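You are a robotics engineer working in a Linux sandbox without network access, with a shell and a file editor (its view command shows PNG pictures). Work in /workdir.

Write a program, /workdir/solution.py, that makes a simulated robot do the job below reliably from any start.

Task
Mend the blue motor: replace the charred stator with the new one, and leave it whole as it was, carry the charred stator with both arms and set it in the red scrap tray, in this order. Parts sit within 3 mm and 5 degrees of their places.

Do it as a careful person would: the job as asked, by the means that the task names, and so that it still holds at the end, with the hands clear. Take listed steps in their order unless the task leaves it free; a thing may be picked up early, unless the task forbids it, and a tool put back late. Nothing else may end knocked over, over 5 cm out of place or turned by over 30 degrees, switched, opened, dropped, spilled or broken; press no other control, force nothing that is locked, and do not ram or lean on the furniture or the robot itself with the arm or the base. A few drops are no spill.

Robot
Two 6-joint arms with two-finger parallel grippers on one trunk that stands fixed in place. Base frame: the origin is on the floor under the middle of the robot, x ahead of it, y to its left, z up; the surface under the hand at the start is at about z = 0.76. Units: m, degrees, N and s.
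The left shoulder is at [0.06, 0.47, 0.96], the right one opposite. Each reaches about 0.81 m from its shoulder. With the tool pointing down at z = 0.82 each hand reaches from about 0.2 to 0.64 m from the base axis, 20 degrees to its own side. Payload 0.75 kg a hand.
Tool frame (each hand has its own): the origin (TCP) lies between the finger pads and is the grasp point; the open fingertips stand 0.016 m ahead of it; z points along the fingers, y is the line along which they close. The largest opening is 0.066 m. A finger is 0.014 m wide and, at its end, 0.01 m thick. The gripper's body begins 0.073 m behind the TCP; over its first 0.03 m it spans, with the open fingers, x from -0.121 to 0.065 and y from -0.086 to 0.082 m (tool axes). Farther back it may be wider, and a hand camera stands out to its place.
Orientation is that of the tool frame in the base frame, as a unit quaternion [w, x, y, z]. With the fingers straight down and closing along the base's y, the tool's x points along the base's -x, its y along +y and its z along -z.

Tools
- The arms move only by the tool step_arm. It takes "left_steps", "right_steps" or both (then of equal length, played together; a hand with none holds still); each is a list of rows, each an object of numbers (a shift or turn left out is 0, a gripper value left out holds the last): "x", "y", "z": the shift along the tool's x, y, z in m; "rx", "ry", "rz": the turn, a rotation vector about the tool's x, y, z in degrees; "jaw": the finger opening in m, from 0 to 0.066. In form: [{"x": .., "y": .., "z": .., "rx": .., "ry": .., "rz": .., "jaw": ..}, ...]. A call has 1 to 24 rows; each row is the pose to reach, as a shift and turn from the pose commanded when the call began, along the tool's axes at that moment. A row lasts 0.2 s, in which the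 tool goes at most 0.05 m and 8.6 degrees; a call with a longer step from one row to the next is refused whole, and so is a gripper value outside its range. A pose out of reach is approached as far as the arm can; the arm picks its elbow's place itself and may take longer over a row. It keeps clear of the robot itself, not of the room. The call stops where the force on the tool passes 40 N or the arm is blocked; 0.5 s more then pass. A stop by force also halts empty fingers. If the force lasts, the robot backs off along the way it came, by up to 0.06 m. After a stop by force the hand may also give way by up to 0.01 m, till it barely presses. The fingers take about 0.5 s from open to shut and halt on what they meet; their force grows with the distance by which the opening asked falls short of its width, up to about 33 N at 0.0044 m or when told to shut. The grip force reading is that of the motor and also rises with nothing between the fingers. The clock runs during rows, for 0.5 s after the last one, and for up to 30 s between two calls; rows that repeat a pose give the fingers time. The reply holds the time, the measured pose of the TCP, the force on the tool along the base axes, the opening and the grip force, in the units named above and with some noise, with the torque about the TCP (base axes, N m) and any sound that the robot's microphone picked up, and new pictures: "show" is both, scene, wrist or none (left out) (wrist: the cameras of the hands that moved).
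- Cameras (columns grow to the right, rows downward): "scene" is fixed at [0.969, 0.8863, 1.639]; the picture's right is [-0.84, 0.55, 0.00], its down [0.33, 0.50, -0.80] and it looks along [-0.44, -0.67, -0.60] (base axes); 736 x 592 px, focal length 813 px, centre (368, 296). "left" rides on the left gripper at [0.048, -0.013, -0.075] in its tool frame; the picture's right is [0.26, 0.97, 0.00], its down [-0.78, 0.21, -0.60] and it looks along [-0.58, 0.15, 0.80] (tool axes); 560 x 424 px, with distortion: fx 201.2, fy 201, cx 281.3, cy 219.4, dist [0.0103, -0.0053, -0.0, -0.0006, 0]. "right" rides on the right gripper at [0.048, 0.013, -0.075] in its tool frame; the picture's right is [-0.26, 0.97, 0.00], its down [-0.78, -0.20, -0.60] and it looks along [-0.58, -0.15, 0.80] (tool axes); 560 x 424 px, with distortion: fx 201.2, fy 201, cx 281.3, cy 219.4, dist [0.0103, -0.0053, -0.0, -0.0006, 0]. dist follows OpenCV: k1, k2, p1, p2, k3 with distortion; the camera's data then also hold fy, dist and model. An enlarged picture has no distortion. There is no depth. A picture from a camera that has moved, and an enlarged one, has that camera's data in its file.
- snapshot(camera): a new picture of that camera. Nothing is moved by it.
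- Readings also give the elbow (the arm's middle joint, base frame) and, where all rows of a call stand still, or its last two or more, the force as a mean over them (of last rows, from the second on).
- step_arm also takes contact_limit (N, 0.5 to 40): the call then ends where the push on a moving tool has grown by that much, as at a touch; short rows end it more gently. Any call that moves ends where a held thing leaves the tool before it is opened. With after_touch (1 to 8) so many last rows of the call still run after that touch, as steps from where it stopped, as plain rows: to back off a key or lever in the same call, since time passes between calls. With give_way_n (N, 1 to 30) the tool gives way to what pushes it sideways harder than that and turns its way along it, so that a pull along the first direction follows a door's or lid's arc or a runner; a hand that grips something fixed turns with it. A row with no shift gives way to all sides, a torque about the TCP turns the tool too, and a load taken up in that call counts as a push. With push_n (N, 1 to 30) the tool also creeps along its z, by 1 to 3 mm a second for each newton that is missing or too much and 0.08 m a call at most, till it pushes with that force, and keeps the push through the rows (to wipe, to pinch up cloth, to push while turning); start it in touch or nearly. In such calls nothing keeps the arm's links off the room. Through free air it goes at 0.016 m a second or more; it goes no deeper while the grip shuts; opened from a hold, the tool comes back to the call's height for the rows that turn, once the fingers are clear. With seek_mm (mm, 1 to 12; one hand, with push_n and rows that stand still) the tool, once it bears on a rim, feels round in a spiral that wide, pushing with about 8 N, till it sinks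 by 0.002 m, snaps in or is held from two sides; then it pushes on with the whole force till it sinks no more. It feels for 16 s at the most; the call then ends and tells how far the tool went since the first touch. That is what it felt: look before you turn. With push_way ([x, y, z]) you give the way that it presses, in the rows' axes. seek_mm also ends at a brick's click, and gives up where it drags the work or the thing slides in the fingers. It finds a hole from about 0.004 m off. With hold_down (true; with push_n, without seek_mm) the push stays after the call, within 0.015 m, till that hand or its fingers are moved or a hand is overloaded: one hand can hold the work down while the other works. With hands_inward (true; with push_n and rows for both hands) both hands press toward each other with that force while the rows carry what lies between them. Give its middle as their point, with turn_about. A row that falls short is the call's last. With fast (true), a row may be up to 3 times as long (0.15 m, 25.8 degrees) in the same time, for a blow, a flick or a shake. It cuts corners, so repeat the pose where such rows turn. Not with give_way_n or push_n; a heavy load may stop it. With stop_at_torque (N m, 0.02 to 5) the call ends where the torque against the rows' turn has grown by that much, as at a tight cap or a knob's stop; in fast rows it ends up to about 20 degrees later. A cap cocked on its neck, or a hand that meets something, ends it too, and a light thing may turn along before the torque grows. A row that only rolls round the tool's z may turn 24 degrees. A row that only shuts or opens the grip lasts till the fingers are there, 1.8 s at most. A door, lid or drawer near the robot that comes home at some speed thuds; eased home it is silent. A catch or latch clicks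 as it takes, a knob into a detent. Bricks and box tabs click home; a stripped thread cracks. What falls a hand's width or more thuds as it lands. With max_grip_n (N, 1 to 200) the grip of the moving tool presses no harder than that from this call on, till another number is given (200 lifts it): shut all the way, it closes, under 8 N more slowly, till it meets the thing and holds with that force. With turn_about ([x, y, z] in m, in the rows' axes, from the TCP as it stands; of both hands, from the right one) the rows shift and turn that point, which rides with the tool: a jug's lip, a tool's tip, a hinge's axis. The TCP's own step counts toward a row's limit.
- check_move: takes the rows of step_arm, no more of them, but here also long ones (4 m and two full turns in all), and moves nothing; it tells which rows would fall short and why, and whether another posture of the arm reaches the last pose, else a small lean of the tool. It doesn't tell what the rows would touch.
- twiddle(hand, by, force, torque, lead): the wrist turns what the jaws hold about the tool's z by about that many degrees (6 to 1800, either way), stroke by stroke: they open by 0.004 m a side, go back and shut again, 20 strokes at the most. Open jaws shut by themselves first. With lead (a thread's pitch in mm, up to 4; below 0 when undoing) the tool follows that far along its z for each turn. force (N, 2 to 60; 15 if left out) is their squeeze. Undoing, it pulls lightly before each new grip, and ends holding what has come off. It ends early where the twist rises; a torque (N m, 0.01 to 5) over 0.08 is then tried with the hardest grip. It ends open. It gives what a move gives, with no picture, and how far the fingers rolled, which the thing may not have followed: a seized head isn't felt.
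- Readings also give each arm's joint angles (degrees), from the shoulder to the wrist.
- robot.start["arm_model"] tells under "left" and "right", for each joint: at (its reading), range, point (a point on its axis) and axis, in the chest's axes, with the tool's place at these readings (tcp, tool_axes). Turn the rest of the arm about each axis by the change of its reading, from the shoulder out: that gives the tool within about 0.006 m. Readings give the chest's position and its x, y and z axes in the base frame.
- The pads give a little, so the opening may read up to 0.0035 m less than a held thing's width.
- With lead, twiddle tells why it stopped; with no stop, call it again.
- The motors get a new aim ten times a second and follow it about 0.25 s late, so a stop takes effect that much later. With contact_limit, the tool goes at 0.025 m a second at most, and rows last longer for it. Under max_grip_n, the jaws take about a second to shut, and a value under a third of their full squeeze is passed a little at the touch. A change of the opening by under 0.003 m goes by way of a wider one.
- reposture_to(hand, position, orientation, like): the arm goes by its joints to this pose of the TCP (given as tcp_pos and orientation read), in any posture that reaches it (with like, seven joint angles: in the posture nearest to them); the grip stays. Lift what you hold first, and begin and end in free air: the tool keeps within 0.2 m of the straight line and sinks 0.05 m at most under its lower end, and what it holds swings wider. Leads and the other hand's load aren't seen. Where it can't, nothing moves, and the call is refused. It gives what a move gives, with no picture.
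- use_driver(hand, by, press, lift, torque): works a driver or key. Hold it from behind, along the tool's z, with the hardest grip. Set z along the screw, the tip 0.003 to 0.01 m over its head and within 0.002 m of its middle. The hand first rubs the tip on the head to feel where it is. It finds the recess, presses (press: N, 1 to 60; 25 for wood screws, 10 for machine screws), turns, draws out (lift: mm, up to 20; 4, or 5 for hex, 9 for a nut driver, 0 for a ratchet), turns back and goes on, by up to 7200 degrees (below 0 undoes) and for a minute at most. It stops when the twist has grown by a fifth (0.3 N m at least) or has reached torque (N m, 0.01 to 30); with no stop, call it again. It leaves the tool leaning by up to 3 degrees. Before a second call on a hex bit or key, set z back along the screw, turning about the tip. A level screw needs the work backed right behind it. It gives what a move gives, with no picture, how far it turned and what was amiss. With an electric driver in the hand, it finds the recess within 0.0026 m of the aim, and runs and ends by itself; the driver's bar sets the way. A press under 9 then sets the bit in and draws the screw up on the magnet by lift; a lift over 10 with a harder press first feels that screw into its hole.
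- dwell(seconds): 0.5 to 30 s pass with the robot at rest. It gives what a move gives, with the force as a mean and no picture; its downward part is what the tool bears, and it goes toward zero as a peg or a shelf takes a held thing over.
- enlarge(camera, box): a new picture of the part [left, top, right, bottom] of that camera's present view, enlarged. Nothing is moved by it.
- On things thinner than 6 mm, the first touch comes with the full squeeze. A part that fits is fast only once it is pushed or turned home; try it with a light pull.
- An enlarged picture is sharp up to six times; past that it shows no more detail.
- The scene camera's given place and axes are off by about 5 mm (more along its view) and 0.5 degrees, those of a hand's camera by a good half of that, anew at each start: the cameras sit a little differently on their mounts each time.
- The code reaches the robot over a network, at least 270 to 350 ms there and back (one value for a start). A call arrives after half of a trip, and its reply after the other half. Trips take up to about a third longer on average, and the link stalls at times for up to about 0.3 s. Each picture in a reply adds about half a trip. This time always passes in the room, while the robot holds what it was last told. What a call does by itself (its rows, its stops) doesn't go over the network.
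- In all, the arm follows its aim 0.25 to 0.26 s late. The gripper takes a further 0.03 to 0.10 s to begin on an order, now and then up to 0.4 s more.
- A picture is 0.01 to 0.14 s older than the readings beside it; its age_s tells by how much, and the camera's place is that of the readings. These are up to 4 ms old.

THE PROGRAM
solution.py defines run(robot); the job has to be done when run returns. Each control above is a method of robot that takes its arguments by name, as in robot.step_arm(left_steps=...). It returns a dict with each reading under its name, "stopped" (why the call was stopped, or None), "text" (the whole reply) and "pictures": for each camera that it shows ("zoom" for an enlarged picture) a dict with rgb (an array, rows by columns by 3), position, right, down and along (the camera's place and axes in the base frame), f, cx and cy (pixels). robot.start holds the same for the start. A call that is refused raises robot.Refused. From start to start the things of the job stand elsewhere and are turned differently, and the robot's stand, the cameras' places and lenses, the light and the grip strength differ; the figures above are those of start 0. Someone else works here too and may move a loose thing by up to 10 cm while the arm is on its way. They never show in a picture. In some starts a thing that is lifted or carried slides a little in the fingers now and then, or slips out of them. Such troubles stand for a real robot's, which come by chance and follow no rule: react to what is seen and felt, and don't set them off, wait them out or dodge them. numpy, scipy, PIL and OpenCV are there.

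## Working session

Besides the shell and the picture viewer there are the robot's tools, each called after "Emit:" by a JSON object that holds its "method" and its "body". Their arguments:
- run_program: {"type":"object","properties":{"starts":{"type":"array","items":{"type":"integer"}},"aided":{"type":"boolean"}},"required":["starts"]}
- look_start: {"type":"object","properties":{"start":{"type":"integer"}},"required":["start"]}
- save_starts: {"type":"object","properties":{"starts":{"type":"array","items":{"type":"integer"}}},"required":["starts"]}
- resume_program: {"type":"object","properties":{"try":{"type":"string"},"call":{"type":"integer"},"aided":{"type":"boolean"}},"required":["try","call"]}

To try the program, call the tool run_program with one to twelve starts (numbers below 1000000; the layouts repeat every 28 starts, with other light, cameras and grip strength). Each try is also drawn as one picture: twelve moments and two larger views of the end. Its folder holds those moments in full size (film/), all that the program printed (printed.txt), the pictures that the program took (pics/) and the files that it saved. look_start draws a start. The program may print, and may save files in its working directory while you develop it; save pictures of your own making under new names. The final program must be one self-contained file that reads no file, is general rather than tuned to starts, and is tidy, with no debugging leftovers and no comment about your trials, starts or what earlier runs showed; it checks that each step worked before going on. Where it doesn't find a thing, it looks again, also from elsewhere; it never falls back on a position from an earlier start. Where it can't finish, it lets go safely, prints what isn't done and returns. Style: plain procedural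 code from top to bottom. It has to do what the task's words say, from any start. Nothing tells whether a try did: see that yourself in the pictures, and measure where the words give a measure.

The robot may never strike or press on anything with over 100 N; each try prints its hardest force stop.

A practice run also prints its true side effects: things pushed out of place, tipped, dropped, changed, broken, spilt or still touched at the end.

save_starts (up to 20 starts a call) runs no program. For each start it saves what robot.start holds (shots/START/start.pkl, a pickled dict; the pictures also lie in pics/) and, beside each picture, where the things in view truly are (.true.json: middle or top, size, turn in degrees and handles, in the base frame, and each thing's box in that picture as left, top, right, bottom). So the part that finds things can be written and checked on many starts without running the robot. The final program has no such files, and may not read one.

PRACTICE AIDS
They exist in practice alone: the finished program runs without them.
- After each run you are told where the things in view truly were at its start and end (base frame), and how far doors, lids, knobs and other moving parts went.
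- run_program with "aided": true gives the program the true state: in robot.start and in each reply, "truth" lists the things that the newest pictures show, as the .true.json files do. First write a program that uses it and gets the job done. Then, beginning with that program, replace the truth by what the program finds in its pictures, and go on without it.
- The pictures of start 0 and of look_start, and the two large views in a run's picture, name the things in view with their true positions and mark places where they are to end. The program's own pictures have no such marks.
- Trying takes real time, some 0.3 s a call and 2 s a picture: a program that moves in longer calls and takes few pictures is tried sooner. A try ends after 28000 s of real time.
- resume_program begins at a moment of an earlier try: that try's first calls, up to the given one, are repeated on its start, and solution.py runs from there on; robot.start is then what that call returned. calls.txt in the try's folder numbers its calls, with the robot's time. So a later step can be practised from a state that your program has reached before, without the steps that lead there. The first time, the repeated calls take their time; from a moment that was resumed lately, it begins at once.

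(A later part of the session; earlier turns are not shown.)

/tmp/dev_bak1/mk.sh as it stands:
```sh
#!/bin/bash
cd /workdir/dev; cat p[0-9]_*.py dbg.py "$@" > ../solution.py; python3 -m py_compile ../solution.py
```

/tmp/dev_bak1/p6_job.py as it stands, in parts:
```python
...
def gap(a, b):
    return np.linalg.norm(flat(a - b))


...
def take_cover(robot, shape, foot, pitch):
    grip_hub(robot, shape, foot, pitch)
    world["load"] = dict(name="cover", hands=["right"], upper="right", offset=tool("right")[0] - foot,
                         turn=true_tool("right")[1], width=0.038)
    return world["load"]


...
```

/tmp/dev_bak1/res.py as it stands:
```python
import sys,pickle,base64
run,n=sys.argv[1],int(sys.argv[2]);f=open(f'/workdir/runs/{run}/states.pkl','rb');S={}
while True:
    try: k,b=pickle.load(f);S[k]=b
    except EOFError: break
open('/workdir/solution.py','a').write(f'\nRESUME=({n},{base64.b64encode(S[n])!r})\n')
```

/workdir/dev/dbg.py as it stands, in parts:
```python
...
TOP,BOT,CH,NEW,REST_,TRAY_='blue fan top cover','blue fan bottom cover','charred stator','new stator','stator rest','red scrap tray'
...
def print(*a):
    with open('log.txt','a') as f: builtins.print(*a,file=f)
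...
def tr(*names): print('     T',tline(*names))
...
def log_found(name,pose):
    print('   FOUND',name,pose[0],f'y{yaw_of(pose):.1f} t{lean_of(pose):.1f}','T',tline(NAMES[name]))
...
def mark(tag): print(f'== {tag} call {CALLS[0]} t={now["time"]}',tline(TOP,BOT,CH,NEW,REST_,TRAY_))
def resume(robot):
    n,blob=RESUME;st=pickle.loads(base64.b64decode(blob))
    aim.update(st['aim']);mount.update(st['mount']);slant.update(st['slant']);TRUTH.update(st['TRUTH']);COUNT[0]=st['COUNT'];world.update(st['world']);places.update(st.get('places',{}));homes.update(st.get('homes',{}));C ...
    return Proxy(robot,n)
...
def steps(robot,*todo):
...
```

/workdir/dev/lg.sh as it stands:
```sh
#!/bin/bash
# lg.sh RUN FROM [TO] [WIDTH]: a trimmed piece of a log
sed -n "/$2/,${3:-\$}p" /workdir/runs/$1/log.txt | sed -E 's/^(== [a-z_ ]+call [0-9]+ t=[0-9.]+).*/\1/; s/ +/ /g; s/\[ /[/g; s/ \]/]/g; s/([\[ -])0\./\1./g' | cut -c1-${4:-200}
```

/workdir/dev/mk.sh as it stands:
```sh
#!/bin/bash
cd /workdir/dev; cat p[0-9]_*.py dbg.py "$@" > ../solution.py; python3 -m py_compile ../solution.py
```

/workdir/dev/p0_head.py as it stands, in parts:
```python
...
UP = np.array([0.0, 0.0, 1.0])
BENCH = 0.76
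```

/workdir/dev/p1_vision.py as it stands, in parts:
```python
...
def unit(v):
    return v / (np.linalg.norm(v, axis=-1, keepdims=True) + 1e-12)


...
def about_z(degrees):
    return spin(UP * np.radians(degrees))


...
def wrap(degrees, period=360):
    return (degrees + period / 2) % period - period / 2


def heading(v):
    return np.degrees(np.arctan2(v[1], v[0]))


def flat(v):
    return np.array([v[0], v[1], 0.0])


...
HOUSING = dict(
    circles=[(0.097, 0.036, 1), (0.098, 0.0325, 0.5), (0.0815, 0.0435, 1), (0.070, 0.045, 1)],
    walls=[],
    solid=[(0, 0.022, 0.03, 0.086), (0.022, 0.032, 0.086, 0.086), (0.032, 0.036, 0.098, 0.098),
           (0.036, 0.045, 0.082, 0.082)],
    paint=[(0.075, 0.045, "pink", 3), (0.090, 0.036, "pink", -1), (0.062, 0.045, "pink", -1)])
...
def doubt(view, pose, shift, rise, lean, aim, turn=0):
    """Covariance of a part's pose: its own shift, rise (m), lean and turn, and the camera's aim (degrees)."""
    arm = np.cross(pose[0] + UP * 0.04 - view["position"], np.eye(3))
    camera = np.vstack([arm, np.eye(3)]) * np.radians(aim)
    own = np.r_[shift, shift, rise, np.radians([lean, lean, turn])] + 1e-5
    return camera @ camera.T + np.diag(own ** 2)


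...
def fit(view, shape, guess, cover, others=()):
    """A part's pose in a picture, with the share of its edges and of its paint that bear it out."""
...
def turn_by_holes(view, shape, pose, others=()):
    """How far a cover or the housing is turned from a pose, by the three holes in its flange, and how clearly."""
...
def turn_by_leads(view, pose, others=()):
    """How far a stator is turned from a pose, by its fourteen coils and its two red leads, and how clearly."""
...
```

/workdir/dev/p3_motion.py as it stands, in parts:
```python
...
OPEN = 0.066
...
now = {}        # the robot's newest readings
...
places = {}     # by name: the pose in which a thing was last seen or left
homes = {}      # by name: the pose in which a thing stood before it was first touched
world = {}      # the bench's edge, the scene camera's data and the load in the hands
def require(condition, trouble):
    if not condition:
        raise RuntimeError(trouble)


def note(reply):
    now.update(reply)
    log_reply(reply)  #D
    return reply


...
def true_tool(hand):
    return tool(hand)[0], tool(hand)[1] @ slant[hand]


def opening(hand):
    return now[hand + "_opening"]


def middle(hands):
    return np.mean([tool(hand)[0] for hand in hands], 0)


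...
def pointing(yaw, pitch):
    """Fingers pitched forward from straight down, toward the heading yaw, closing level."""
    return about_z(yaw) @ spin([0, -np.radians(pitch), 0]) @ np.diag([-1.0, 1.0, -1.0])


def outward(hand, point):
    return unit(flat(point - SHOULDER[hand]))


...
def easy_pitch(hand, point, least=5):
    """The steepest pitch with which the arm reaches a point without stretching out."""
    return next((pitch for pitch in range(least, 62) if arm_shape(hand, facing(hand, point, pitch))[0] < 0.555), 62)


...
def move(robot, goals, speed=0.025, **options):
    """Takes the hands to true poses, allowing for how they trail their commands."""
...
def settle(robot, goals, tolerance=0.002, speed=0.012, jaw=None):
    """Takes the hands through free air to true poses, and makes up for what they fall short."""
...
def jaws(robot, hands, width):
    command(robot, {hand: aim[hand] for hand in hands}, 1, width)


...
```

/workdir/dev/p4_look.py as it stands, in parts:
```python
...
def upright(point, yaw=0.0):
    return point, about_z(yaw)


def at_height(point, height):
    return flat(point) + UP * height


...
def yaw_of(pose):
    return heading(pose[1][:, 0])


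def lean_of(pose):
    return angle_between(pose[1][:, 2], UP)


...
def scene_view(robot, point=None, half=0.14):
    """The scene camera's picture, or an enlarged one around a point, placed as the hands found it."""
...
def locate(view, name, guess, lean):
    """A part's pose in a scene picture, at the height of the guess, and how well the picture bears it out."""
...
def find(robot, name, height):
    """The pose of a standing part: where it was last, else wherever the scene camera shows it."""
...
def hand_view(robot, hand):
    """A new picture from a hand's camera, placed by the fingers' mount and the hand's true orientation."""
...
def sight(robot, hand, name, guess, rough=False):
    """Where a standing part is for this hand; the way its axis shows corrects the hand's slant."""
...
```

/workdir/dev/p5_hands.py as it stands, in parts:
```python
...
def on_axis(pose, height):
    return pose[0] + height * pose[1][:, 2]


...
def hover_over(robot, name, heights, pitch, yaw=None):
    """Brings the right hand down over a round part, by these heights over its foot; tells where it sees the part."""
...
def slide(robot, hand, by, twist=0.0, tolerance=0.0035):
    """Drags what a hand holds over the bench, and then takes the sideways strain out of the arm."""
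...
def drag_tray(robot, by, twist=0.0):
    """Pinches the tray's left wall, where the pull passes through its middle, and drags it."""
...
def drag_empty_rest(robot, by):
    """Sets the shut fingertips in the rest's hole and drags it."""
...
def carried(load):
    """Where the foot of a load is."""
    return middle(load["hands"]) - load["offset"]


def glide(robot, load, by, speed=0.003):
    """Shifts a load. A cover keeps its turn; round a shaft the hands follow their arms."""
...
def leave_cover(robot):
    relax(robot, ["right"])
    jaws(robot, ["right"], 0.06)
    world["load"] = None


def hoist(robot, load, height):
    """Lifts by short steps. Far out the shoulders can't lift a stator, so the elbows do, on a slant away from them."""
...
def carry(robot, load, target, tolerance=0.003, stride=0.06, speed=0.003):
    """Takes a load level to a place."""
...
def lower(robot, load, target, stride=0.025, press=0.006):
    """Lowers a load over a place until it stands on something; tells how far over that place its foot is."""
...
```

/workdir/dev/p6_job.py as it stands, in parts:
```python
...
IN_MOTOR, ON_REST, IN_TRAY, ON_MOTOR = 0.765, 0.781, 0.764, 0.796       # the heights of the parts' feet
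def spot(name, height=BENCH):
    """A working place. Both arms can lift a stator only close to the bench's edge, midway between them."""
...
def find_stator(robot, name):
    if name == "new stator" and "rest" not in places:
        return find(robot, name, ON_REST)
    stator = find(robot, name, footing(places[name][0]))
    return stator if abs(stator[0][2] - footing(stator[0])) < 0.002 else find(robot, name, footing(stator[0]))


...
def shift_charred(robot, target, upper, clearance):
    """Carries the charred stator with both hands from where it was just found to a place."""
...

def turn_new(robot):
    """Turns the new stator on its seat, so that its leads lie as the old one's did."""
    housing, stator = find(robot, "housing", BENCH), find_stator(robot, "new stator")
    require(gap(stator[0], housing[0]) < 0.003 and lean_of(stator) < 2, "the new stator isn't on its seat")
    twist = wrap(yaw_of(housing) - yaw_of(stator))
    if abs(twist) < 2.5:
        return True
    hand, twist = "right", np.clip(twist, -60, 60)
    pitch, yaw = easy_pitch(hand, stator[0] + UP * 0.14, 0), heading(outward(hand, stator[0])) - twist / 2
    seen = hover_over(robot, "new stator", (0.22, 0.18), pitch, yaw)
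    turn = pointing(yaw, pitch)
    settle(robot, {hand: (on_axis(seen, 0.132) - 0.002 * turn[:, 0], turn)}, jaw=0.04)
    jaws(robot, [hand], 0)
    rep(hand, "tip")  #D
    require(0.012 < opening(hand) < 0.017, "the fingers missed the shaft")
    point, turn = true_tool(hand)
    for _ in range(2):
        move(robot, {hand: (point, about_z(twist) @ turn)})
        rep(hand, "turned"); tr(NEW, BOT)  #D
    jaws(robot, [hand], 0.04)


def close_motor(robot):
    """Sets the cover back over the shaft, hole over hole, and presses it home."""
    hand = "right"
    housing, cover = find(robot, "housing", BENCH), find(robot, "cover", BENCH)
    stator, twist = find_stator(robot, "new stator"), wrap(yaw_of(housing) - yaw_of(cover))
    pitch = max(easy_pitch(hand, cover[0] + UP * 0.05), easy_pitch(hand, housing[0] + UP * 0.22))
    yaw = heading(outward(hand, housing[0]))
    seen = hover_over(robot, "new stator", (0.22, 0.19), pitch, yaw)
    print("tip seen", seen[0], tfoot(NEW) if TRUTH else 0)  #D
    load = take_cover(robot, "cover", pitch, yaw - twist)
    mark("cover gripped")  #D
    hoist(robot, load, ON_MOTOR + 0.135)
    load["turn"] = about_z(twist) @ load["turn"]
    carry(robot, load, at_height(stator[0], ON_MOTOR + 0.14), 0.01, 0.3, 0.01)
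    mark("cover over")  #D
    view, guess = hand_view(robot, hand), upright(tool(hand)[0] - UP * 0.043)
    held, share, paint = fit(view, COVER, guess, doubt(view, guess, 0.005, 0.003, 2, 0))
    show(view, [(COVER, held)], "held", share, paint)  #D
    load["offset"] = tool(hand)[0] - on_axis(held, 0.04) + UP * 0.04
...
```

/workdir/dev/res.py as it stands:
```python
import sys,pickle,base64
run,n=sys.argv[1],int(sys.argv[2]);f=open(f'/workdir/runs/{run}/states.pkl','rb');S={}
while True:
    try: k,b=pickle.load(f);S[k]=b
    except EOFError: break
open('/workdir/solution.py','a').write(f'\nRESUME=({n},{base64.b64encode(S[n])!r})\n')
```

View /workdir/dev/m1.png

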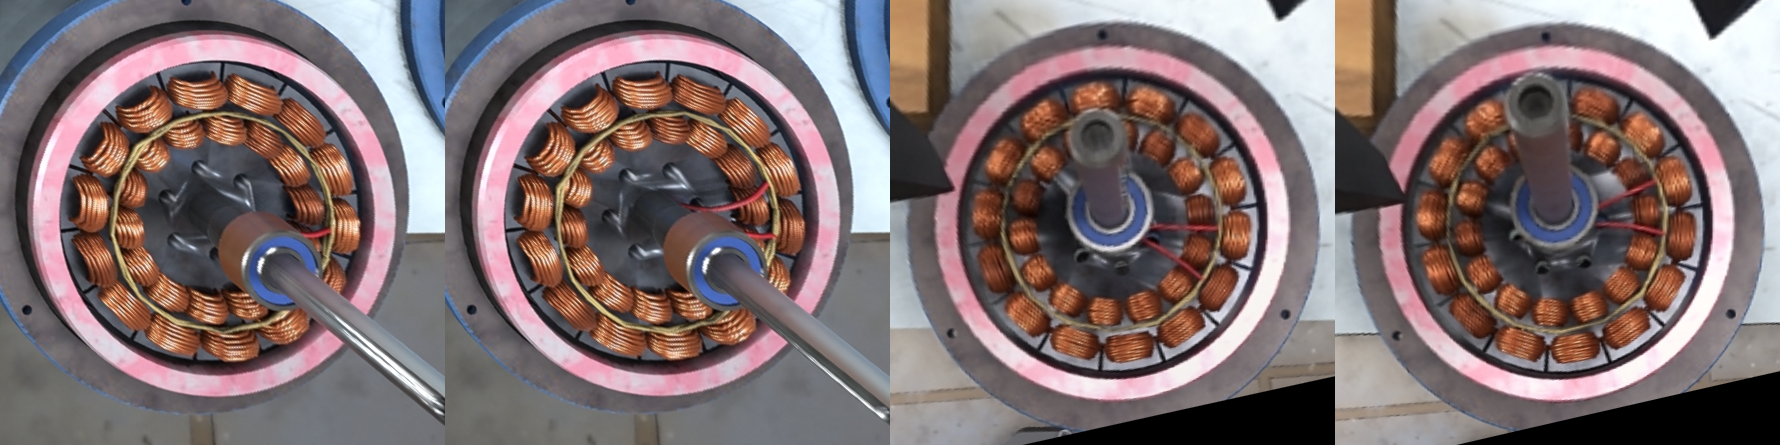

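```bash
cd /workdir; python3 - <<'E'
p='dev/p6_job.py';s=open(p).read()
a=s.index('def turn_new')
s=s[:a]+'''def turn_new(robot):
    """Turns the new stator on its seat, so that its leads lie to the housing's holes as the old one's did."""
    hand, housing, stator = "right", find(robot, "housing", BENCH), find_stator(robot, "new stator")
    pitch, yaw = easy_pitch(hand, stator[0] + UP * 0.14, 0), heading(outward(hand, stator[0]))
    hover_over(robot, "new stator", [0.22], pitch)
    for _ in range(4):
        settle(robot, {hand: (stator[0] + UP * 0.19, pointing(yaw, pitch + 6))}, 0.02, 0.012, OPEN)
        stator = sight(robot, hand, "new stator", stator)
        view, base = hand_view(robot, hand), upright(stator[0] - UP * (IN_MOTOR - BENCH), yaw_of(housing))
        base = fit(view, HOUSING, base, doubt(view, base, 0.002, 0.002, 0.5, 0.5))[0]
        holes, holes_clear = turn_by_holes(view, HOUSING, base)
        leads, leads_clear = turn_by_leads(view, (stator[0], base[1]))
        twist = np.clip(wrap(holes - leads), -60, 60)
        print("twist", twist, holes, holes_clear, leads, leads_clear, base[0], stator[0]); tr(NEW, BOT)  #D
        require(holes_clear > 1.5 and leads_clear > 1, "the stator's leads or the housing's holes don't show")
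        if abs(twist) < 2:
            return True
        turn = pointing(yaw - twist / 2, pitch)
        settle(robot, {hand: (on_axis(stator, 0.16), turn)}, 0.004, jaw=0.04)
        settle(robot, {hand: (on_axis(stator, 0.132) - 0.002 * turn[:, 0], turn)})
        jaws(robot, [hand], 0)
        require(0.012 < opening(hand) < 0.017, "the fingers missed the shaft")
        point, turn = true_tool(hand)
        for _ in range(2):
            move(robot, {hand: (point, about_z(twist) @ turn)})
        jaws(robot, [hand], 0.04)


def locate_held(robot, load, height):
    """Corrects where the held cover's hub is taken to be by the scene camera, given its foot's true height."""
    guess = upright(at_height(carried(load), height), yaw_of(places["cover"]))
    cover, merit = locate(scene_view(robot, guess[0] + UP * 0.02), "cover", guess, 3)
    require(merit > 0.9, "the cover isn't seen in the hand")
    load["offset"] = middle(load["hands"]) - at_height(on_axis(cover, 0.038), height)
    log_found("cover", cover); print("   hub", carried(load))  #D
    return cover


def close_motor(robot):
    """Sets the cover back over the shaft, hole over hole, and presses it until it snaps home."""
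    if "motor" in places:
        find(robot, "motor", ON_MOTOR)
        return True
    hand, housing, cover = "right", find(robot, "housing", BENCH), find(robot, "cover", BENCH)
    target, twist = at_height(find_stator(robot, "new stator")[0], ON_MOTOR), wrap(yaw_of(housing) - yaw_of(cover))
    pitch = max(easy_pitch(hand, cover[0] + UP * 0.05), easy_pitch(hand, target + UP * 0.19), 12)
    load = take_cover(robot, "cover", pitch, heading(outward(hand, target)) - twist)
    mark("cover gripped")  #D
    hoist(robot, load, ON_MOTOR + 0.135)
    load["turn"], places["cover"] = about_z(twist) @ load["turn"], (carried(load), housing[1])
    carry(robot, load, target + UP * 0.14, 0.006, 0.3, 0.01)
    glide(robot, load, flat(target - carried(load)) - UP * 0.012)
    mark("cover over")  #D
    height = carried(load)[2] - 0.0035
    for _ in range(4):
        cover = locate_held(robot, load, height)
        load["turn"] = about_z(wrap(yaw_of(housing) - yaw_of(cover))) @ true_tool(hand)[1]
        carry(robot, load, at_height(target, carried(load)[2]), 0.002)
        world["heard"] = ""
        over = lower(robot, load, target, 0.014, 0.0)
        print("left over", over)  #D
        if over < 0.02:
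            lower(robot, load, target, press=0.014)
        if "snap" in world["heard"]:
            break
        hoist(robot, load, carried(load)[2] + 0.015)
        height = carried(load)[2] - (over - 0.076) * (0.066 < over < 0.084)
    require("snap" in world["heard"], "the cover doesn't snap home")
    leave_cover(robot)
    places["motor"] = places.pop("cover")
    del places["housing"], places["new stator"]


def motor_home(robot):
    """Drags the motor back to where it stood, short of the place where the charred stator is to wait."""
    motor, (home, turn) = find(robot, "motor", ON_MOTOR), homes["motor"]
    away = flat(home - spot("waiting"))
    home = home + unit(away) * np.clip(0.19 - np.linalg.norm(away), 0, 0.025)
    twist = wrap(heading(turn[:, 0]) - yaw_of(motor))
    if gap(motor[0], home) < 0.012 and abs(twist) < 10:
        return True
    take_cover(robot, "motor", max(easy_pitch("right", point + UP * 0.05) for point in (home, motor[0])))
    slide(robot, "right", flat(home - motor[0]), twist)
    leave_cover(robot)
    places["motor"] = home, turn


def make_way(robot):
    """Carries the charred stator out of the way of the tray."""
    if gap(find_stator(robot, "charred stator")[0], spot("waiting")) < 0.015:
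        return True
    shift_charred(robot, spot("waiting"), "left", 0.785)


def fetch_tray(robot):
    """Drags the tray to where both arms reach into it."""
    tray = find(robot, "tray", BENCH)
    if gap(tray[0], spot("tray")) < 0.014:
        return True
    homes.setdefault("tray", tray)
    drag_tray(robot, spot("tray") - tray[0], -wrap(yaw_of(tray), 90) * 0.7)


def scrap_charred(robot):
    """Carries the charred stator with both arms and sets it in the tray."""
    tray, stator = find(robot, "tray", BENCH), find_stator(robot, "charred stator")
    if gap(stator[0], tray[0]) < 0.045 and lean_of(stator) < 3:
        return True
    shift_charred(robot, at_height(tray[0], IN_TRAY) + tray[1] @ [0.02, -0.012, 0], "right", 0.815)


def tray_home(robot):
    tray, home = find(robot, "tray", BENCH), homes["tray"]
    twist = wrap(yaw_of(home) - yaw_of(tray), 90)
    if gap(tray[0], home[0]) < 0.022 and abs(twist) < 15:
        return True
    by = flat(home[0] - tray[0])
    drag_tray(robot, by, twist)
    places["charred stator"] = places["charred stator"][0] + by, places["charred stator"][1]


def rest_home(robot):
    rest, home = find(robot, "rest", BENCH), homes["rest"]
    if gap(rest[0], home[0]) < 0.025:
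        return True
    drag_empty_rest(robot, flat(home[0] - rest[0]))
'''
open(p,'w').write(s)
p='dev/p3_motion.py';s=open(p).read()
s=s.replace('''    now.update(reply)
''','''    now.update(reply)
    world["heard"] = world.get("heard", "") + " ".join(re.findall(r"heard:.*", reply["text"]))
''')
open(p,'w').write(s)
E
cat > dev/e16.py <<'E'
def run(robot):
    robot=resume(robot)
    steps(robot,turn_new,close_motor,motor_home,make_way,fetch_tray,scrap_charred,tray_home,rest_home)
E
dev/mk.sh e16.py; python3 dev/res.py 031_start8 198
```

```text
(no output)
```

Emit:
{"method": "resume_program", "body": {"try": "031_start8", "call": 198, "aided": true}}

```text
start 8: the program ran to its end; ended at 363 s after 9 calls; force stops 0; side effects: none; picture: runs/032_start8/film.png
truly, at the start (base frame, m): blue fan bottom cover middle [0.558, -0.193, 0.778], turned -92.0 degrees; new stator middle [0.571, -0.003, 0.853], turned -91.0 degrees; blue fan top cover middle [0.558, -0.193, 0.818], turned -92.0 degrees; charred stator middle [0.558, -0.193, 0.837], turned -92.0 degrees; scrap top [0.581, 0.195, 0.764], turned -82.0 degrees; stator rest middle [0.571, -0.003, 0.775], turned -91.0 degrees; red scrap tray middle [0.581, 0.195, 0.777], turned -82.0 degrees
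truly, at the end (base frame, m): blue fan bottom cover middle [0.492, -0.133, 0.778], turned -89.0 degrees; new stator middle [0.482, -0.136, 0.841], turned -107.0 degrees; blue fan rotor ring middle [0.492, -0.133, 0.793], turned -89.0 degrees; blue fan top cover middle [0.549, -0.365, 0.782], turned -94.0 degrees; charred stator middle [0.475, 0.097, 0.832], turned -74.0 degrees; scrap top [0.58, 0.291, 0.764], turned -81.0 degrees; stator rest middle [0.6, 0.009, 0.775], turned -92.0 degrees; tare key middle [0.754, -0.192, 0.781], slid to -0.0 (shut 0.0, open 0.002); red scrap tray middle [0.58, 0.291, 0.777], turned -81.0 degrees; wire scale middle [0.844, -0.225, 0.777], turned 70.0 degrees; wire brush middle [0.735, 0.12, 0.78], turned 87.0 degrees; paint brush middle [0.8, 0.08, 0.768], turned 98.0 degrees; fan canopy middle [0.885, -0.117, 0.785], turned 90.0 degrees; grey fan top cover middle [0.808, -0.428, 0.833], turned 130.0 degrees
truly, parts that move: tare key slides from 0 (shut) to 2 (open) mm: -0 at the start, -0 to -0 on the way, -0 at the end; turn counter turns from 0 (shut) to 360 (open) degrees: 0 at the start, 0 to 0 on the way, 0 at the end
```

```bash
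cd /workdir; dev/lg.sh 032_start8 "== turn" | head -20; sed -i 's/steps(robot,turn_new/steps(robot,put_in_new,turn_new/' dev/e16.py; dev/mk.sh e16.py; python3 dev/res.py 031_start8 198
```

```text
== turn_new call 198 t=349.5
 V 47 c199 housing .80 .65 9.72 [.4853 -.1323 .7654] lean [. .]
 FOUND housing [.481 -.1377 .76] y-88.5 t0.0 T bott [.492 -.133 .76] y-89 t0
 V 48 c200 new stator .41 .75 1.27 [.4699 -.1398 .7694] lean [-. .]
 V 49 c200 new stator .81 .82 1.02 [.4814 -.1394 .7671] lean [-9.2 -2.4]
 FOUND new stator [.4797 -.1415 .765] y-113.0 t9.6 T new [.482 -.136 .754] y-107 t10
 V 50 c203 right .78 .88 [.4943 -.1242 .7692] lean [-12.7 -6.5]
 V 51 c205 right .56 .78 [.4839 -.1357 .7659] lean [-10. -3.5]
twist -60.0 -.5 13.686523 106.45533674311116 .5827035124900135 [.4761 -.1426 .7601] [.4814 -.139 .7658]
 T new [.482 -.136 .754] y-107 t10 | bott [.492 -.133 .76] y-89 t0
FAILED Traceback (most recent call last):
 File "solution.py", line 1314, in steps
 if step(robot): break
 ~~~~^^^^^^^
 File "solution.py", line 1140, in turn_new
 require(holes_clear > 1.5 and leads_clear > 1, "the stator's leads or the housing's holes don't show")
 ~~~~~~~^^^^^^^^^^^^^^^^^^^^^^^^^^^^^^^^^^^^^^^^^^^^^^^^^^^^^^^^^^^^^^^^^^^^^^^^^^^^^^^^^^^^^^^^^^^^^^^
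 File "solution.py", line 450, in require
 raise RuntimeError(trouble)
RuntimeError: the stator's leads or the housing's holes don't show
```

Emit:
{"method": "resume_program", "body": {"try": "031_start8", "call": 198, "aided": true}}

```text
start 8: the program ran to its end; ended at 919 s after 322 calls; force stops 0; side effects: none; picture: runs/033_start8/film.png
truly, at the start (base frame, m): blue fan bottom cover middle [0.558, -0.193, 0.778], turned -92.0 degrees; new stator middle [0.571, -0.003, 0.853], turned -91.0 degrees; blue fan top cover middle [0.558, -0.193, 0.818], turned -92.0 degrees; charred stator middle [0.558, -0.193, 0.837], turned -92.0 degrees; scrap top [0.581, 0.195, 0.764], turned -82.0 degrees; stator rest middle [0.571, -0.003, 0.775], turned -91.0 degrees; red scrap tray middle [0.581, 0.195, 0.777], turned -82.0 degrees
truly, at the end (base frame, m): blue fan bottom cover middle [0.562, -0.192, 0.778], turned -93.0 degrees; new stator middle [0.562, -0.192, 0.837], turned -95.0 degrees; blue fan top cover middle [0.562, -0.192, 0.818], turned -93.0 degrees; charred stator middle [0.566, 0.167, 0.836], turned -63.0 degrees; red scrap tray middle [0.576, 0.187, 0.777], turned -83.0 degrees
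truly, parts that move: tare key slides from 0 (shut) to 2 (open) mm: -0 at the start, -0 to -0 on the way, -0 at the end
```

```bash
cd /workdir; cat > dev/ls.sh <<'E'
#!/bin/bash
# ls.sh RUN: the short story of a run
sed -E 's/^(== [a-z_ ]+call [0-9]+ t=[0-9.]+).*/\1/; s/ +/ /g; s/\[ /[/g; s/ \]/]/g; s/([\[ -])0\./\1./g' /workdir/runs/$1/log.txt | grep -E "^==|FOUND|STOP|TEXT|FAIL|Error|twist|left over|hub \[|TROUBLE" | cut -c1-${2:-150}
E
chmod +x dev/ls.sh; dev/ls.sh 033_start8
```

```text
 TEXT 349.5 3.03 times; it has an f, cx and cy of its own
== put_in_new call 198 t=349.5
 FOUND housing [.481 -.1377 .76] y-88.5 t0.0 T bott [.492 -.133 .76] y-89 t0
 FOUND new stator [.4797 -.1416 .765] y-113.0 t9.6 T new [.482 -.136 .754] y-107 t10
== gripped call 214 t=376.0
== over call 219 t=384.2
== put_in_new call 229 t=400.6
 FOUND housing [.4854 -.1353 .76] y-87.5 t0.0 T bott [.496 -.131 .76] y-88 t0
 FOUND new stator [.4815 -.1372 .765] y-110.3 t9.0 T new [.498 -.14 .755] y-110 t9
== gripped call 249 t=434.9
== over call 254 t=443.1
== put_in_new call 264 t=459.9
 FOUND housing [.4896 -.1354 .76] y-88.5 t0.0 T bott [.5 -.131 .76] y-89 t0
 FOUND new stator [.4904 -.1339 .765] y-113.1 t0.0 T new [.5 -.131 .765] y-110 t0
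== turn_new call 270 t=470.0
 FOUND housing [.4896 -.1354 .76] y-88.5 t0.0 T bott [.5 -.131 .76] y-89 t0
 FOUND new stator [.4904 -.1339 .765] y-113.1 t0.0 T new [.5 -.131 .765] y-110 t0
twist 21.155689894735815 .0 12.492026 -21.155689894735815 3.409969072788954 [.4938 -.1274 .7623] [.4947 -.127 .7653]
twist 1.6909449367565799 .0 15.338121 -1.6909449367565799 2.887785625644028 [.4959 -.1278 .7643] [.4963 -.1264 .7685]
== close_motor call 292 t=501.8
 FOUND housing [.4896 -.1354 .76] y-88.5 t0.0 T bott [.5 -.131 .76] y-89 t0
 FOUND cover [.5405 -.3691 .76] y-93.0 t0.1 T top [.549 -.365 .76] y-94 t0
 FOUND new stator [.4903 -.1342 .765] y-113.1 t0.0 T new [.5 -.131 .765] y-90 t0
== cover gripped call 312 t=534.0
== cover over call 324 t=563.5
 FOUND cover [.4893 -.1416 .9376] y-90.0 t3.4 T top [.503 -.133 .934] y-90 t3
 hub [.487 -.1414 .9376]
left over .07240000000000002
 FOUND cover [.4956 -.1287 .8881] y-89.9 t5.4 T top [.508 -.123 .876] y-90 t5
 hub [.4978 -.1258 .8881]
left over .008799999999999919
 TEXT 613.4 heard: snap
== close_motor call 355 t=617.7
 FOUND motor [.4927 -.1324 .796] y-88.0 t0.1 T top [.503 -.129 .796] y-90 t0
== motor_home call 358 t=622.5
 FOUND motor [.4926 -.1324 .796] y-90.0 t0.1 T top [.503 -.129 .796] y-90 t0
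== motor_home call 379 t=660.1
 FOUND motor [.5522 -.1954 .796] y-94.0 t0.1 T top [.562 -.192 .796] y-93 t0
== make_way call 382 t=664.9
 FOUND charred stator [.4623 .0935 .76] y-90.0 t0.0 T char [.475 .097 .76] y-74 t0
== gripped call 396 t=687.0
== make_way call 411 t=720.8
 FOUND charred stator [.4626 -.0199 .76] y-90.0 t0.1 T char [.474 -.016 .76] y-78 t0
== fetch_tray call 416 t=730.8
 FOUND tray [.564 .2873 .76] y-80.5 t0.0 T red [.58 .291 .76] y-81 t0
== fetch_tray call 431 t=759.8
 FOUND tray [.494 .1794 .76] y-87.0 t0.1 T red [.508 .184 .76] y-88 t0
== scrap_charred call 434 t=765.0
 FOUND tray [.494 .1794 .76] y-87.0 t0.1 T red [.508 .184 .76] y-88 t0
 FOUND charred stator [.4625 -.0199 .76] y-90.0 t0.1 T char [.474 -.016 .76] y-78 t0
== gripped call 449 t=787.6
== scrap_charred call 474 t=839.4
 FOUND tray [.4943 .1793 .76] y-87.0 t0.1 T red [.508 .183 .76] y-88 t0
 FOUND charred stator [.4836 .1618 .764] y-90.0 t0.1 T char [.498 .165 .764] y-68 t0
== tray_home call 480 t=849.2
 FOUND tray [.4953 .1794 .76] y-86.9 t0.1 T red [.508 .183 .76] y-88 t0
== tray_home call 496 t=877.9
 FOUND tray [.5622 .1834 .76] y-81.8 t0.1 T red [.576 .187 .76] y-83 t0
== rest_home call 499 t=883.4
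 FOUND rest [.5882 .0066 .76] y-91.0 t0.0 T rest [.6 .009 .76] y-92 t0
== rest_home call 516 t=911.2
 FOUND rest [.5451 -.0149 .76] y-95.8 t0.0 T rest [.557 -.012 .76] y-96 t0
== end call 520 t=916.9
```

View /workdir/runs/033_start8/film.png

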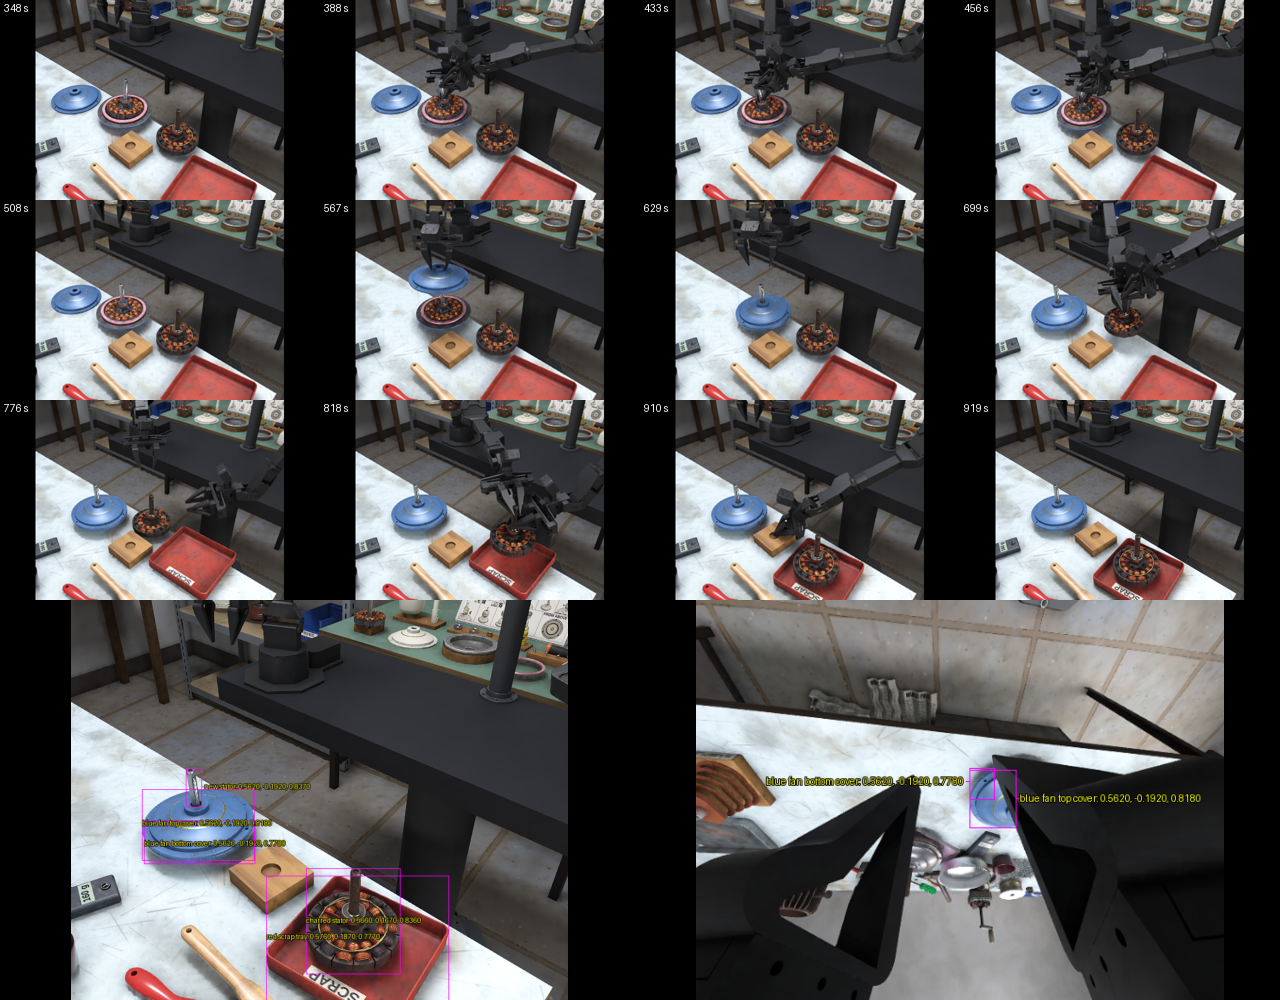

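```bash
cd /workdir; dev/lg.sh 033_start8 "== gripped call 214" "/call 264/" | grep -v "^ V" | sed 's/F\[[^]]*\] //g; s/ o1[0-9.]* / /g' | cut -c1-170;  dev/lg.sh 033_start8 "== cover over" "/call 355/" | cut -c1-140
```

```text
== gripped call 214 t=376.0
 g 215 [.4756 -.1419 .7651] l lag[3 -5 32] r lag[0 8 26] T new [.49 -.138 .762] y-110 t2 | bott [.488 -.136 .76] y-89 t0
 g 216 [.4736 -.144 .7689] l lag[5 -3 45] r lag[2 9 39] T new [.489 -.14 .765] y-111 t2 | bott [.487 -.137 .76] y-89 t0
 g 217 [.4758 -.1449 .7757] l lag[4 -1 45] r lag[1 11 38] T new [.491 -.141 .772] y-111 t2 | bott [.488 -.138 .76] y-89 t0
 g 218 [.4762 -.1442 .7827] l lag[3 0 44] r lag[0 11 37] T new [.492 -.14 .78] y-111 t2 | bott [.488 -.138 .76] y-89 t0
 g 219 [.4786 -.1395 .7842] l lag[5 1 40] r lag[2 14 33] T new [.494 -.136 .781] y-110 t2 | bott [.49 -.137 .76] y-88 t0
== over call 219 t=384.2
 g 220 [.481 -.1375 .7849] l lag[4 0 29] r lag[2 13 22] T new [.496 -.134 .782] y-111 t2 | bott [.492 -.136 .76] y-88 t0
 g 221 [.4813 -.1353 .7808] l lag[4 -2 23] r lag[1 10 16] T new [.496 -.131 .777] y-110 t3 | bott [.494 -.132 .76] y-88 t0
 g 222 [.4816 -.1363 .7713] l lag[3 -2 23] r lag[1 9 16] T new [.496 -.132 .767] y-110 t3 | bott [.494 -.132 .76] y-88 t0
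 g 223 [.4826 -.1363 .7712] l lag[2 -3 16] r lag[0 9 9] T new [.497 -.132 .766] y-110 t3 | bott [.495 -.132 .76] y-88 t0
 g 224 [.4831 -.1365 .7709] l lag[0 -4 9] r lag[-2 8 2] T new [.498 -.132 .766] y-110 t3 | bott [.495 -.131 .76] y-88 t0
 g 225 [.4861 -.1364 .7708] l lag[-3 -4 2] r lag[-5 7 -5] T new [.5 -.132 .766] y-110 t4 | bott [.496 -.131 .76] y-88 t0
 g 226 [.4871 -.1363 .7706] l lag[-6 -4 -5] r lag[-8 7 -12] T new [.501 -.131 .765] y-109 t4 | bott [.496 -.131 .76] y-88 t0
== put_in_new call 229 t=400.6
 FOUND housing [.4854 -.1353 .76] y-87.5 t0.0 T bott [.496 -.131 .76] y-88 t0
 FOUND new stator [.4815 -.1372 .765] y-110.3 t9.0 T new [.498 -.14 .755] y-110 t9
at shaft l t=431.3 p=[.4813 -.1613 .9052] a=[-62 3 2] F=[-7 12 1] o=0.0405 lag=[1 -3 14] w=9 [.4827 -.1607 .9054]
at shaft r t=431.3 p=[.4864 -.1291 .8651] a=[-76 -1 0] F=[-4 -3 4] o=0.0402 lag=[3 2 5] w=-55 [.486 -.1292 .865]
== gripped call 249 t=434.9
 g 250 [.4805 -.14 .7653] l lag[1 -2 34] r lag[4 2 27] T new [.494 -.134 .764] y-111 t1 | bott [.496 -.134 .76] y-89 t0
 g 251 [.4786 -.1409 .7694] l lag[5 -2 47] r lag[8 2 39] T new [.492 -.135 .768] y-111 t0 | bott [.493 -.135 .76] y-89 t0
 g 252 [.4814 -.142 .7775] l lag[4 -2 44] r lag[8 3 36] T new [.495 -.136 .775] y-111 t1 | bott [.493 -.135 .76] y-89 t0
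 g 253 [.4828 -.1374 .7792] l lag[6 0 45] r lag[11 5 37] T new [.496 -.131 .777] y-110 t1 | bott [.493 -.133 .76] y-89 t0
 g 254 [.4861 -.1349 .7819] l lag[6 0 43] r lag[10 5 35] T new [.499 -.129 .78] y-110 t1 | bott [.496 -.131 .76] y-89 t0
== over call 254 t=443.1
 g 255 [.4877 -.1347 .7836] l lag[3 -1 31] r lag[8 5 23] T new [.501 -.129 .782] y-110 t1 | bott [.498 -.13 .76] y-89 t0
 g 256 [.4871 -.1335 .7801] l lag[2 -2 25] r lag[7 3 17] T new [.5 -.127 .778] y-110 t1 | bott [.499 -.129 .76] y-89 t0
 g 257 [.4866 -.1332 .7719] l lag[1 -4 23] r lag[7 2 15] T new [.499 -.128 .77] y-110 t1 | bott [.499 -.129 .76] y-89 t0
 g 258 [.4871 -.1341 .7717] l lag[0 -4 16] r lag[6 1 8] T new [.5 -.128 .77] y-110 t1 | bott [.5 -.129 .76] y-89 t0
 g 259 [.4882 -.1345 .7715] l lag[-2 -5 9] r lag[3 0 1] T new [.501 -.129 .769] y-110 t2 | bott [.5 -.129 .76] y-89 t0
 g 260 [.4897 -.1348 .7714] l lag[-3 -4 2] r lag[2 0 -5] T new [.502 -.128 .768] y-110 t2 | bott [.5 -.129 .76] y-89 t0
 g 261 [.4918 -.1341 .7712] l lag[-7 -4 -5] r lag[-1 0 -12] T new [.503 -.128 .769] y-110 t2 | bott [.5 -.129 .76] y-89 t0
== put_in_new call 264 t=459.9
== cover over call 324 t=563.5
 V 81 c325 cover .62 .94 4.05 [.4934 -.1363 .9413] lean [-3.4 .3]
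 FOUND cover [.4893 -.1416 .9376] y-90.0 t3.4 T top [.503 -.133 .934] y-90 t3
 hub [.487 -.1414 .9376]
 g 326 [.4904 -.1372 .9348] r F[-5 -4 -3] lag[3 3 13] o43.6 T top [.506 -.129 .932] y-89 t3 | bott [.5 -.131 .76] y-89 t0
 g 327 [.4909 -.1346 .937] r F[-6 -5 -4] lag[2 3 14] o43.6 T top [.507 -.126 .934] y-89 t3 | bott [.5 -.131 .76] y-89 t0
 g 328 [.4924 -.1323 .9281] r F[2 2 0] lag[0 1 8] o43.6 T top [.508 -.123 .923] y-88 t4 | bott [.5 -.131 .76] y-89 t0
 g 329 [.4903 -.1335 .9117] r F[4 2 0] lag[1 1 11] o43.6 T top [.506 -.125 .908] y-88 t3 | bott [.5 -.131 .76] y-89 t0
 g 330 [.4906 -.1348 .8979] r F[2 2 0] lag[1 2 11] o43.6 T top [.507 -.126 .894] y-89 t3 | bott [.5 -.131 .76] y-89 t0
 g 331 [.4905 -.1344 .8869] r F[0 1 0] lag[0 2 8] o43.6 T top [.507 -.126 .882] y-89 t4 | bott [.5 -.131 .76] y-89 t0
 g 332 [.4884 -.1337 .8726] r F[-1 -2 -1] lag[2 1 8] o43.6 T top [.505 -.125 .869] y-89 t3 | bott [.5 -.131 .76] y-89 t0
 g 333 [.4917 -.1308 .869] r F[2 1 10] lag[1 -2 -3] o43.6 T top [.508 -.123 .869] y-89 t2 | bott [.5 -.131 .76] y-89 t0
 g 334 [.4926 -.1301 .8684] r F[-1 0 18] lag[-1 -5 -16] o43.6 T top [.508 -.122 .865] y-90 t3 | bott [.5 -.131 .76] y-89 t0
left over .07240000000000002
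 g 335 [.4893 -.1339 .8675] r F[-6 -5 3] lag[2 -1 2] o43.6 T top [.503 -.127 .854] y-90 t7 | bott [.5 -.131 .76] y-89 t0
 g 336 [.4892 -.1352 .8674] r F[2 2 -2] lag[4 3 20] o43.6 T top [.503 -.128 .853] y-90 t7 | bott [.5 -.131 .76] y-89 t0
 g 337 [.4923 -.1315 .8734] r F[1 1 -8] lag[4 2 32] o43.6 T top [.506 -.124 .862] y-90 t6 | bott [.5 -.131 .76] y-89 t0
 g 338 [.4935 -.1306 .8845] r F[6 6 -6] lag[3 3 33] o43.6 T top [.508 -.123 .876] y-90 t5 | bott [.5 -.131 .76] y-89 t0
 V 82 c339 cover .71 .93 4.89 [.4975 -.1262 .89] lean [3.3 4.3]
 FOUND cover [.4956 -.1287 .8881] y-89.9 t5.4 T top [.508 -.123 .876] y-90 t5
 hub [.4978 -.1258 .8881]
 g 340 [.4907 -.1319 .8936] r F[11 9 -3] lag[2 0 27] o43.6 T top [.501 -.129 .883] y-89 t4 | bott [.5 -.131 .76] y-89 t0
 g 341 [.4904 -.1333 .8931] r F[7 5 -4] lag[2 -1 24] o43.6 T top [.501 -.131 .882] y-88 t4 | bott [.5 -.131 .76] y-89 t0
 g 342 [.4908 -.136 .8871] r F[3 3 -3] lag[2 1 16] o43.6 T top [.501 -.133 .876] y-88 t4 | bott [.5 -.131 .76] y-89 t0
 g 343 [.4906 -.136 .8788] r F[-4 -3 -3] lag[2 3 10] o43.6 T top [.501 -.133 .868] y-89 t4 | bott [.5 -.131 .76] y-89 t0
 g 344 [.4899 -.1339 .867] r F[1 1 1] lag[2 2 8] o43.6 T top [.501 -.131 .856] y-88 t4 | bott [.5 -.131 .76] y-89 t0
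 g 345 [.49 -.1338 .8539] r F[1 0 0] lag[2 1 7] o43.6 T top [.501 -.131 .841] y-88 t5 | bott [.5 -.131 .76] y-89 t0
 g 346 [.489 -.1344 .8409] r F[1 1 0] lag[4 2 6] o43.6 T top [.5 -.132 .828] y-88 t5 | bott [.5 -.131 .76] y-89 t0
 g 347 [.49 -.1337 .8253] r F[0 0 1] lag[4 1 8] o43.6 T top [.501 -.131 .813] y-89 t5 | bott [.5 -.131 .76] y-89 t0
 g 348 [.4896 -.1341 .8117] r F[1 2 0] lag[4 1 7] o43.6 T top [.5 -.132 .8] y-89 t5 | bott [.5 -.131 .76] y-89 t0
 g 349 [.4901 -.1331 .8051] r F[-6 -4 6] lag[4 0 2] o43.6 T top [.501 -.131 .795] y-89 t4 | bott [.5 -.131 .76] y-89 t0
 g 350 [.4911 -.1324 .8048] r F[-13 -10 15] lag[3 -1 -4] o43.6 T top [.502 -.13 .792] y-89 t5 | bott [.501 -.131 .76] y-89 t0
left over .008799999999999919
 g 351 [.4919 -.1317 .8047] r F[-10 -5 20] lag[2 -3 -11] o43.6 T top [.502 -.13 .792] y-89 t5 | bott [.502 -.13 .76] y-89 t0
 TEXT 613.4 heard: snap
 g 352 [.4914 -.1324 .797] r F[-6 -2 21] lag[1 -5 -11] o43.0 T top [.503 -.13 .796] y-90 t0 | bott [.502 -.13 .76] y-89 t0
 g 353 [.4921 -.1316 .7965] r F[-4 -3 25] lag[0 -7 -17] o43.1 T top [.503 -.129 .796] y-90 t0 | bott [.503 -.129 .76] y-89 t0
== close_motor call 355 t=617.7
```

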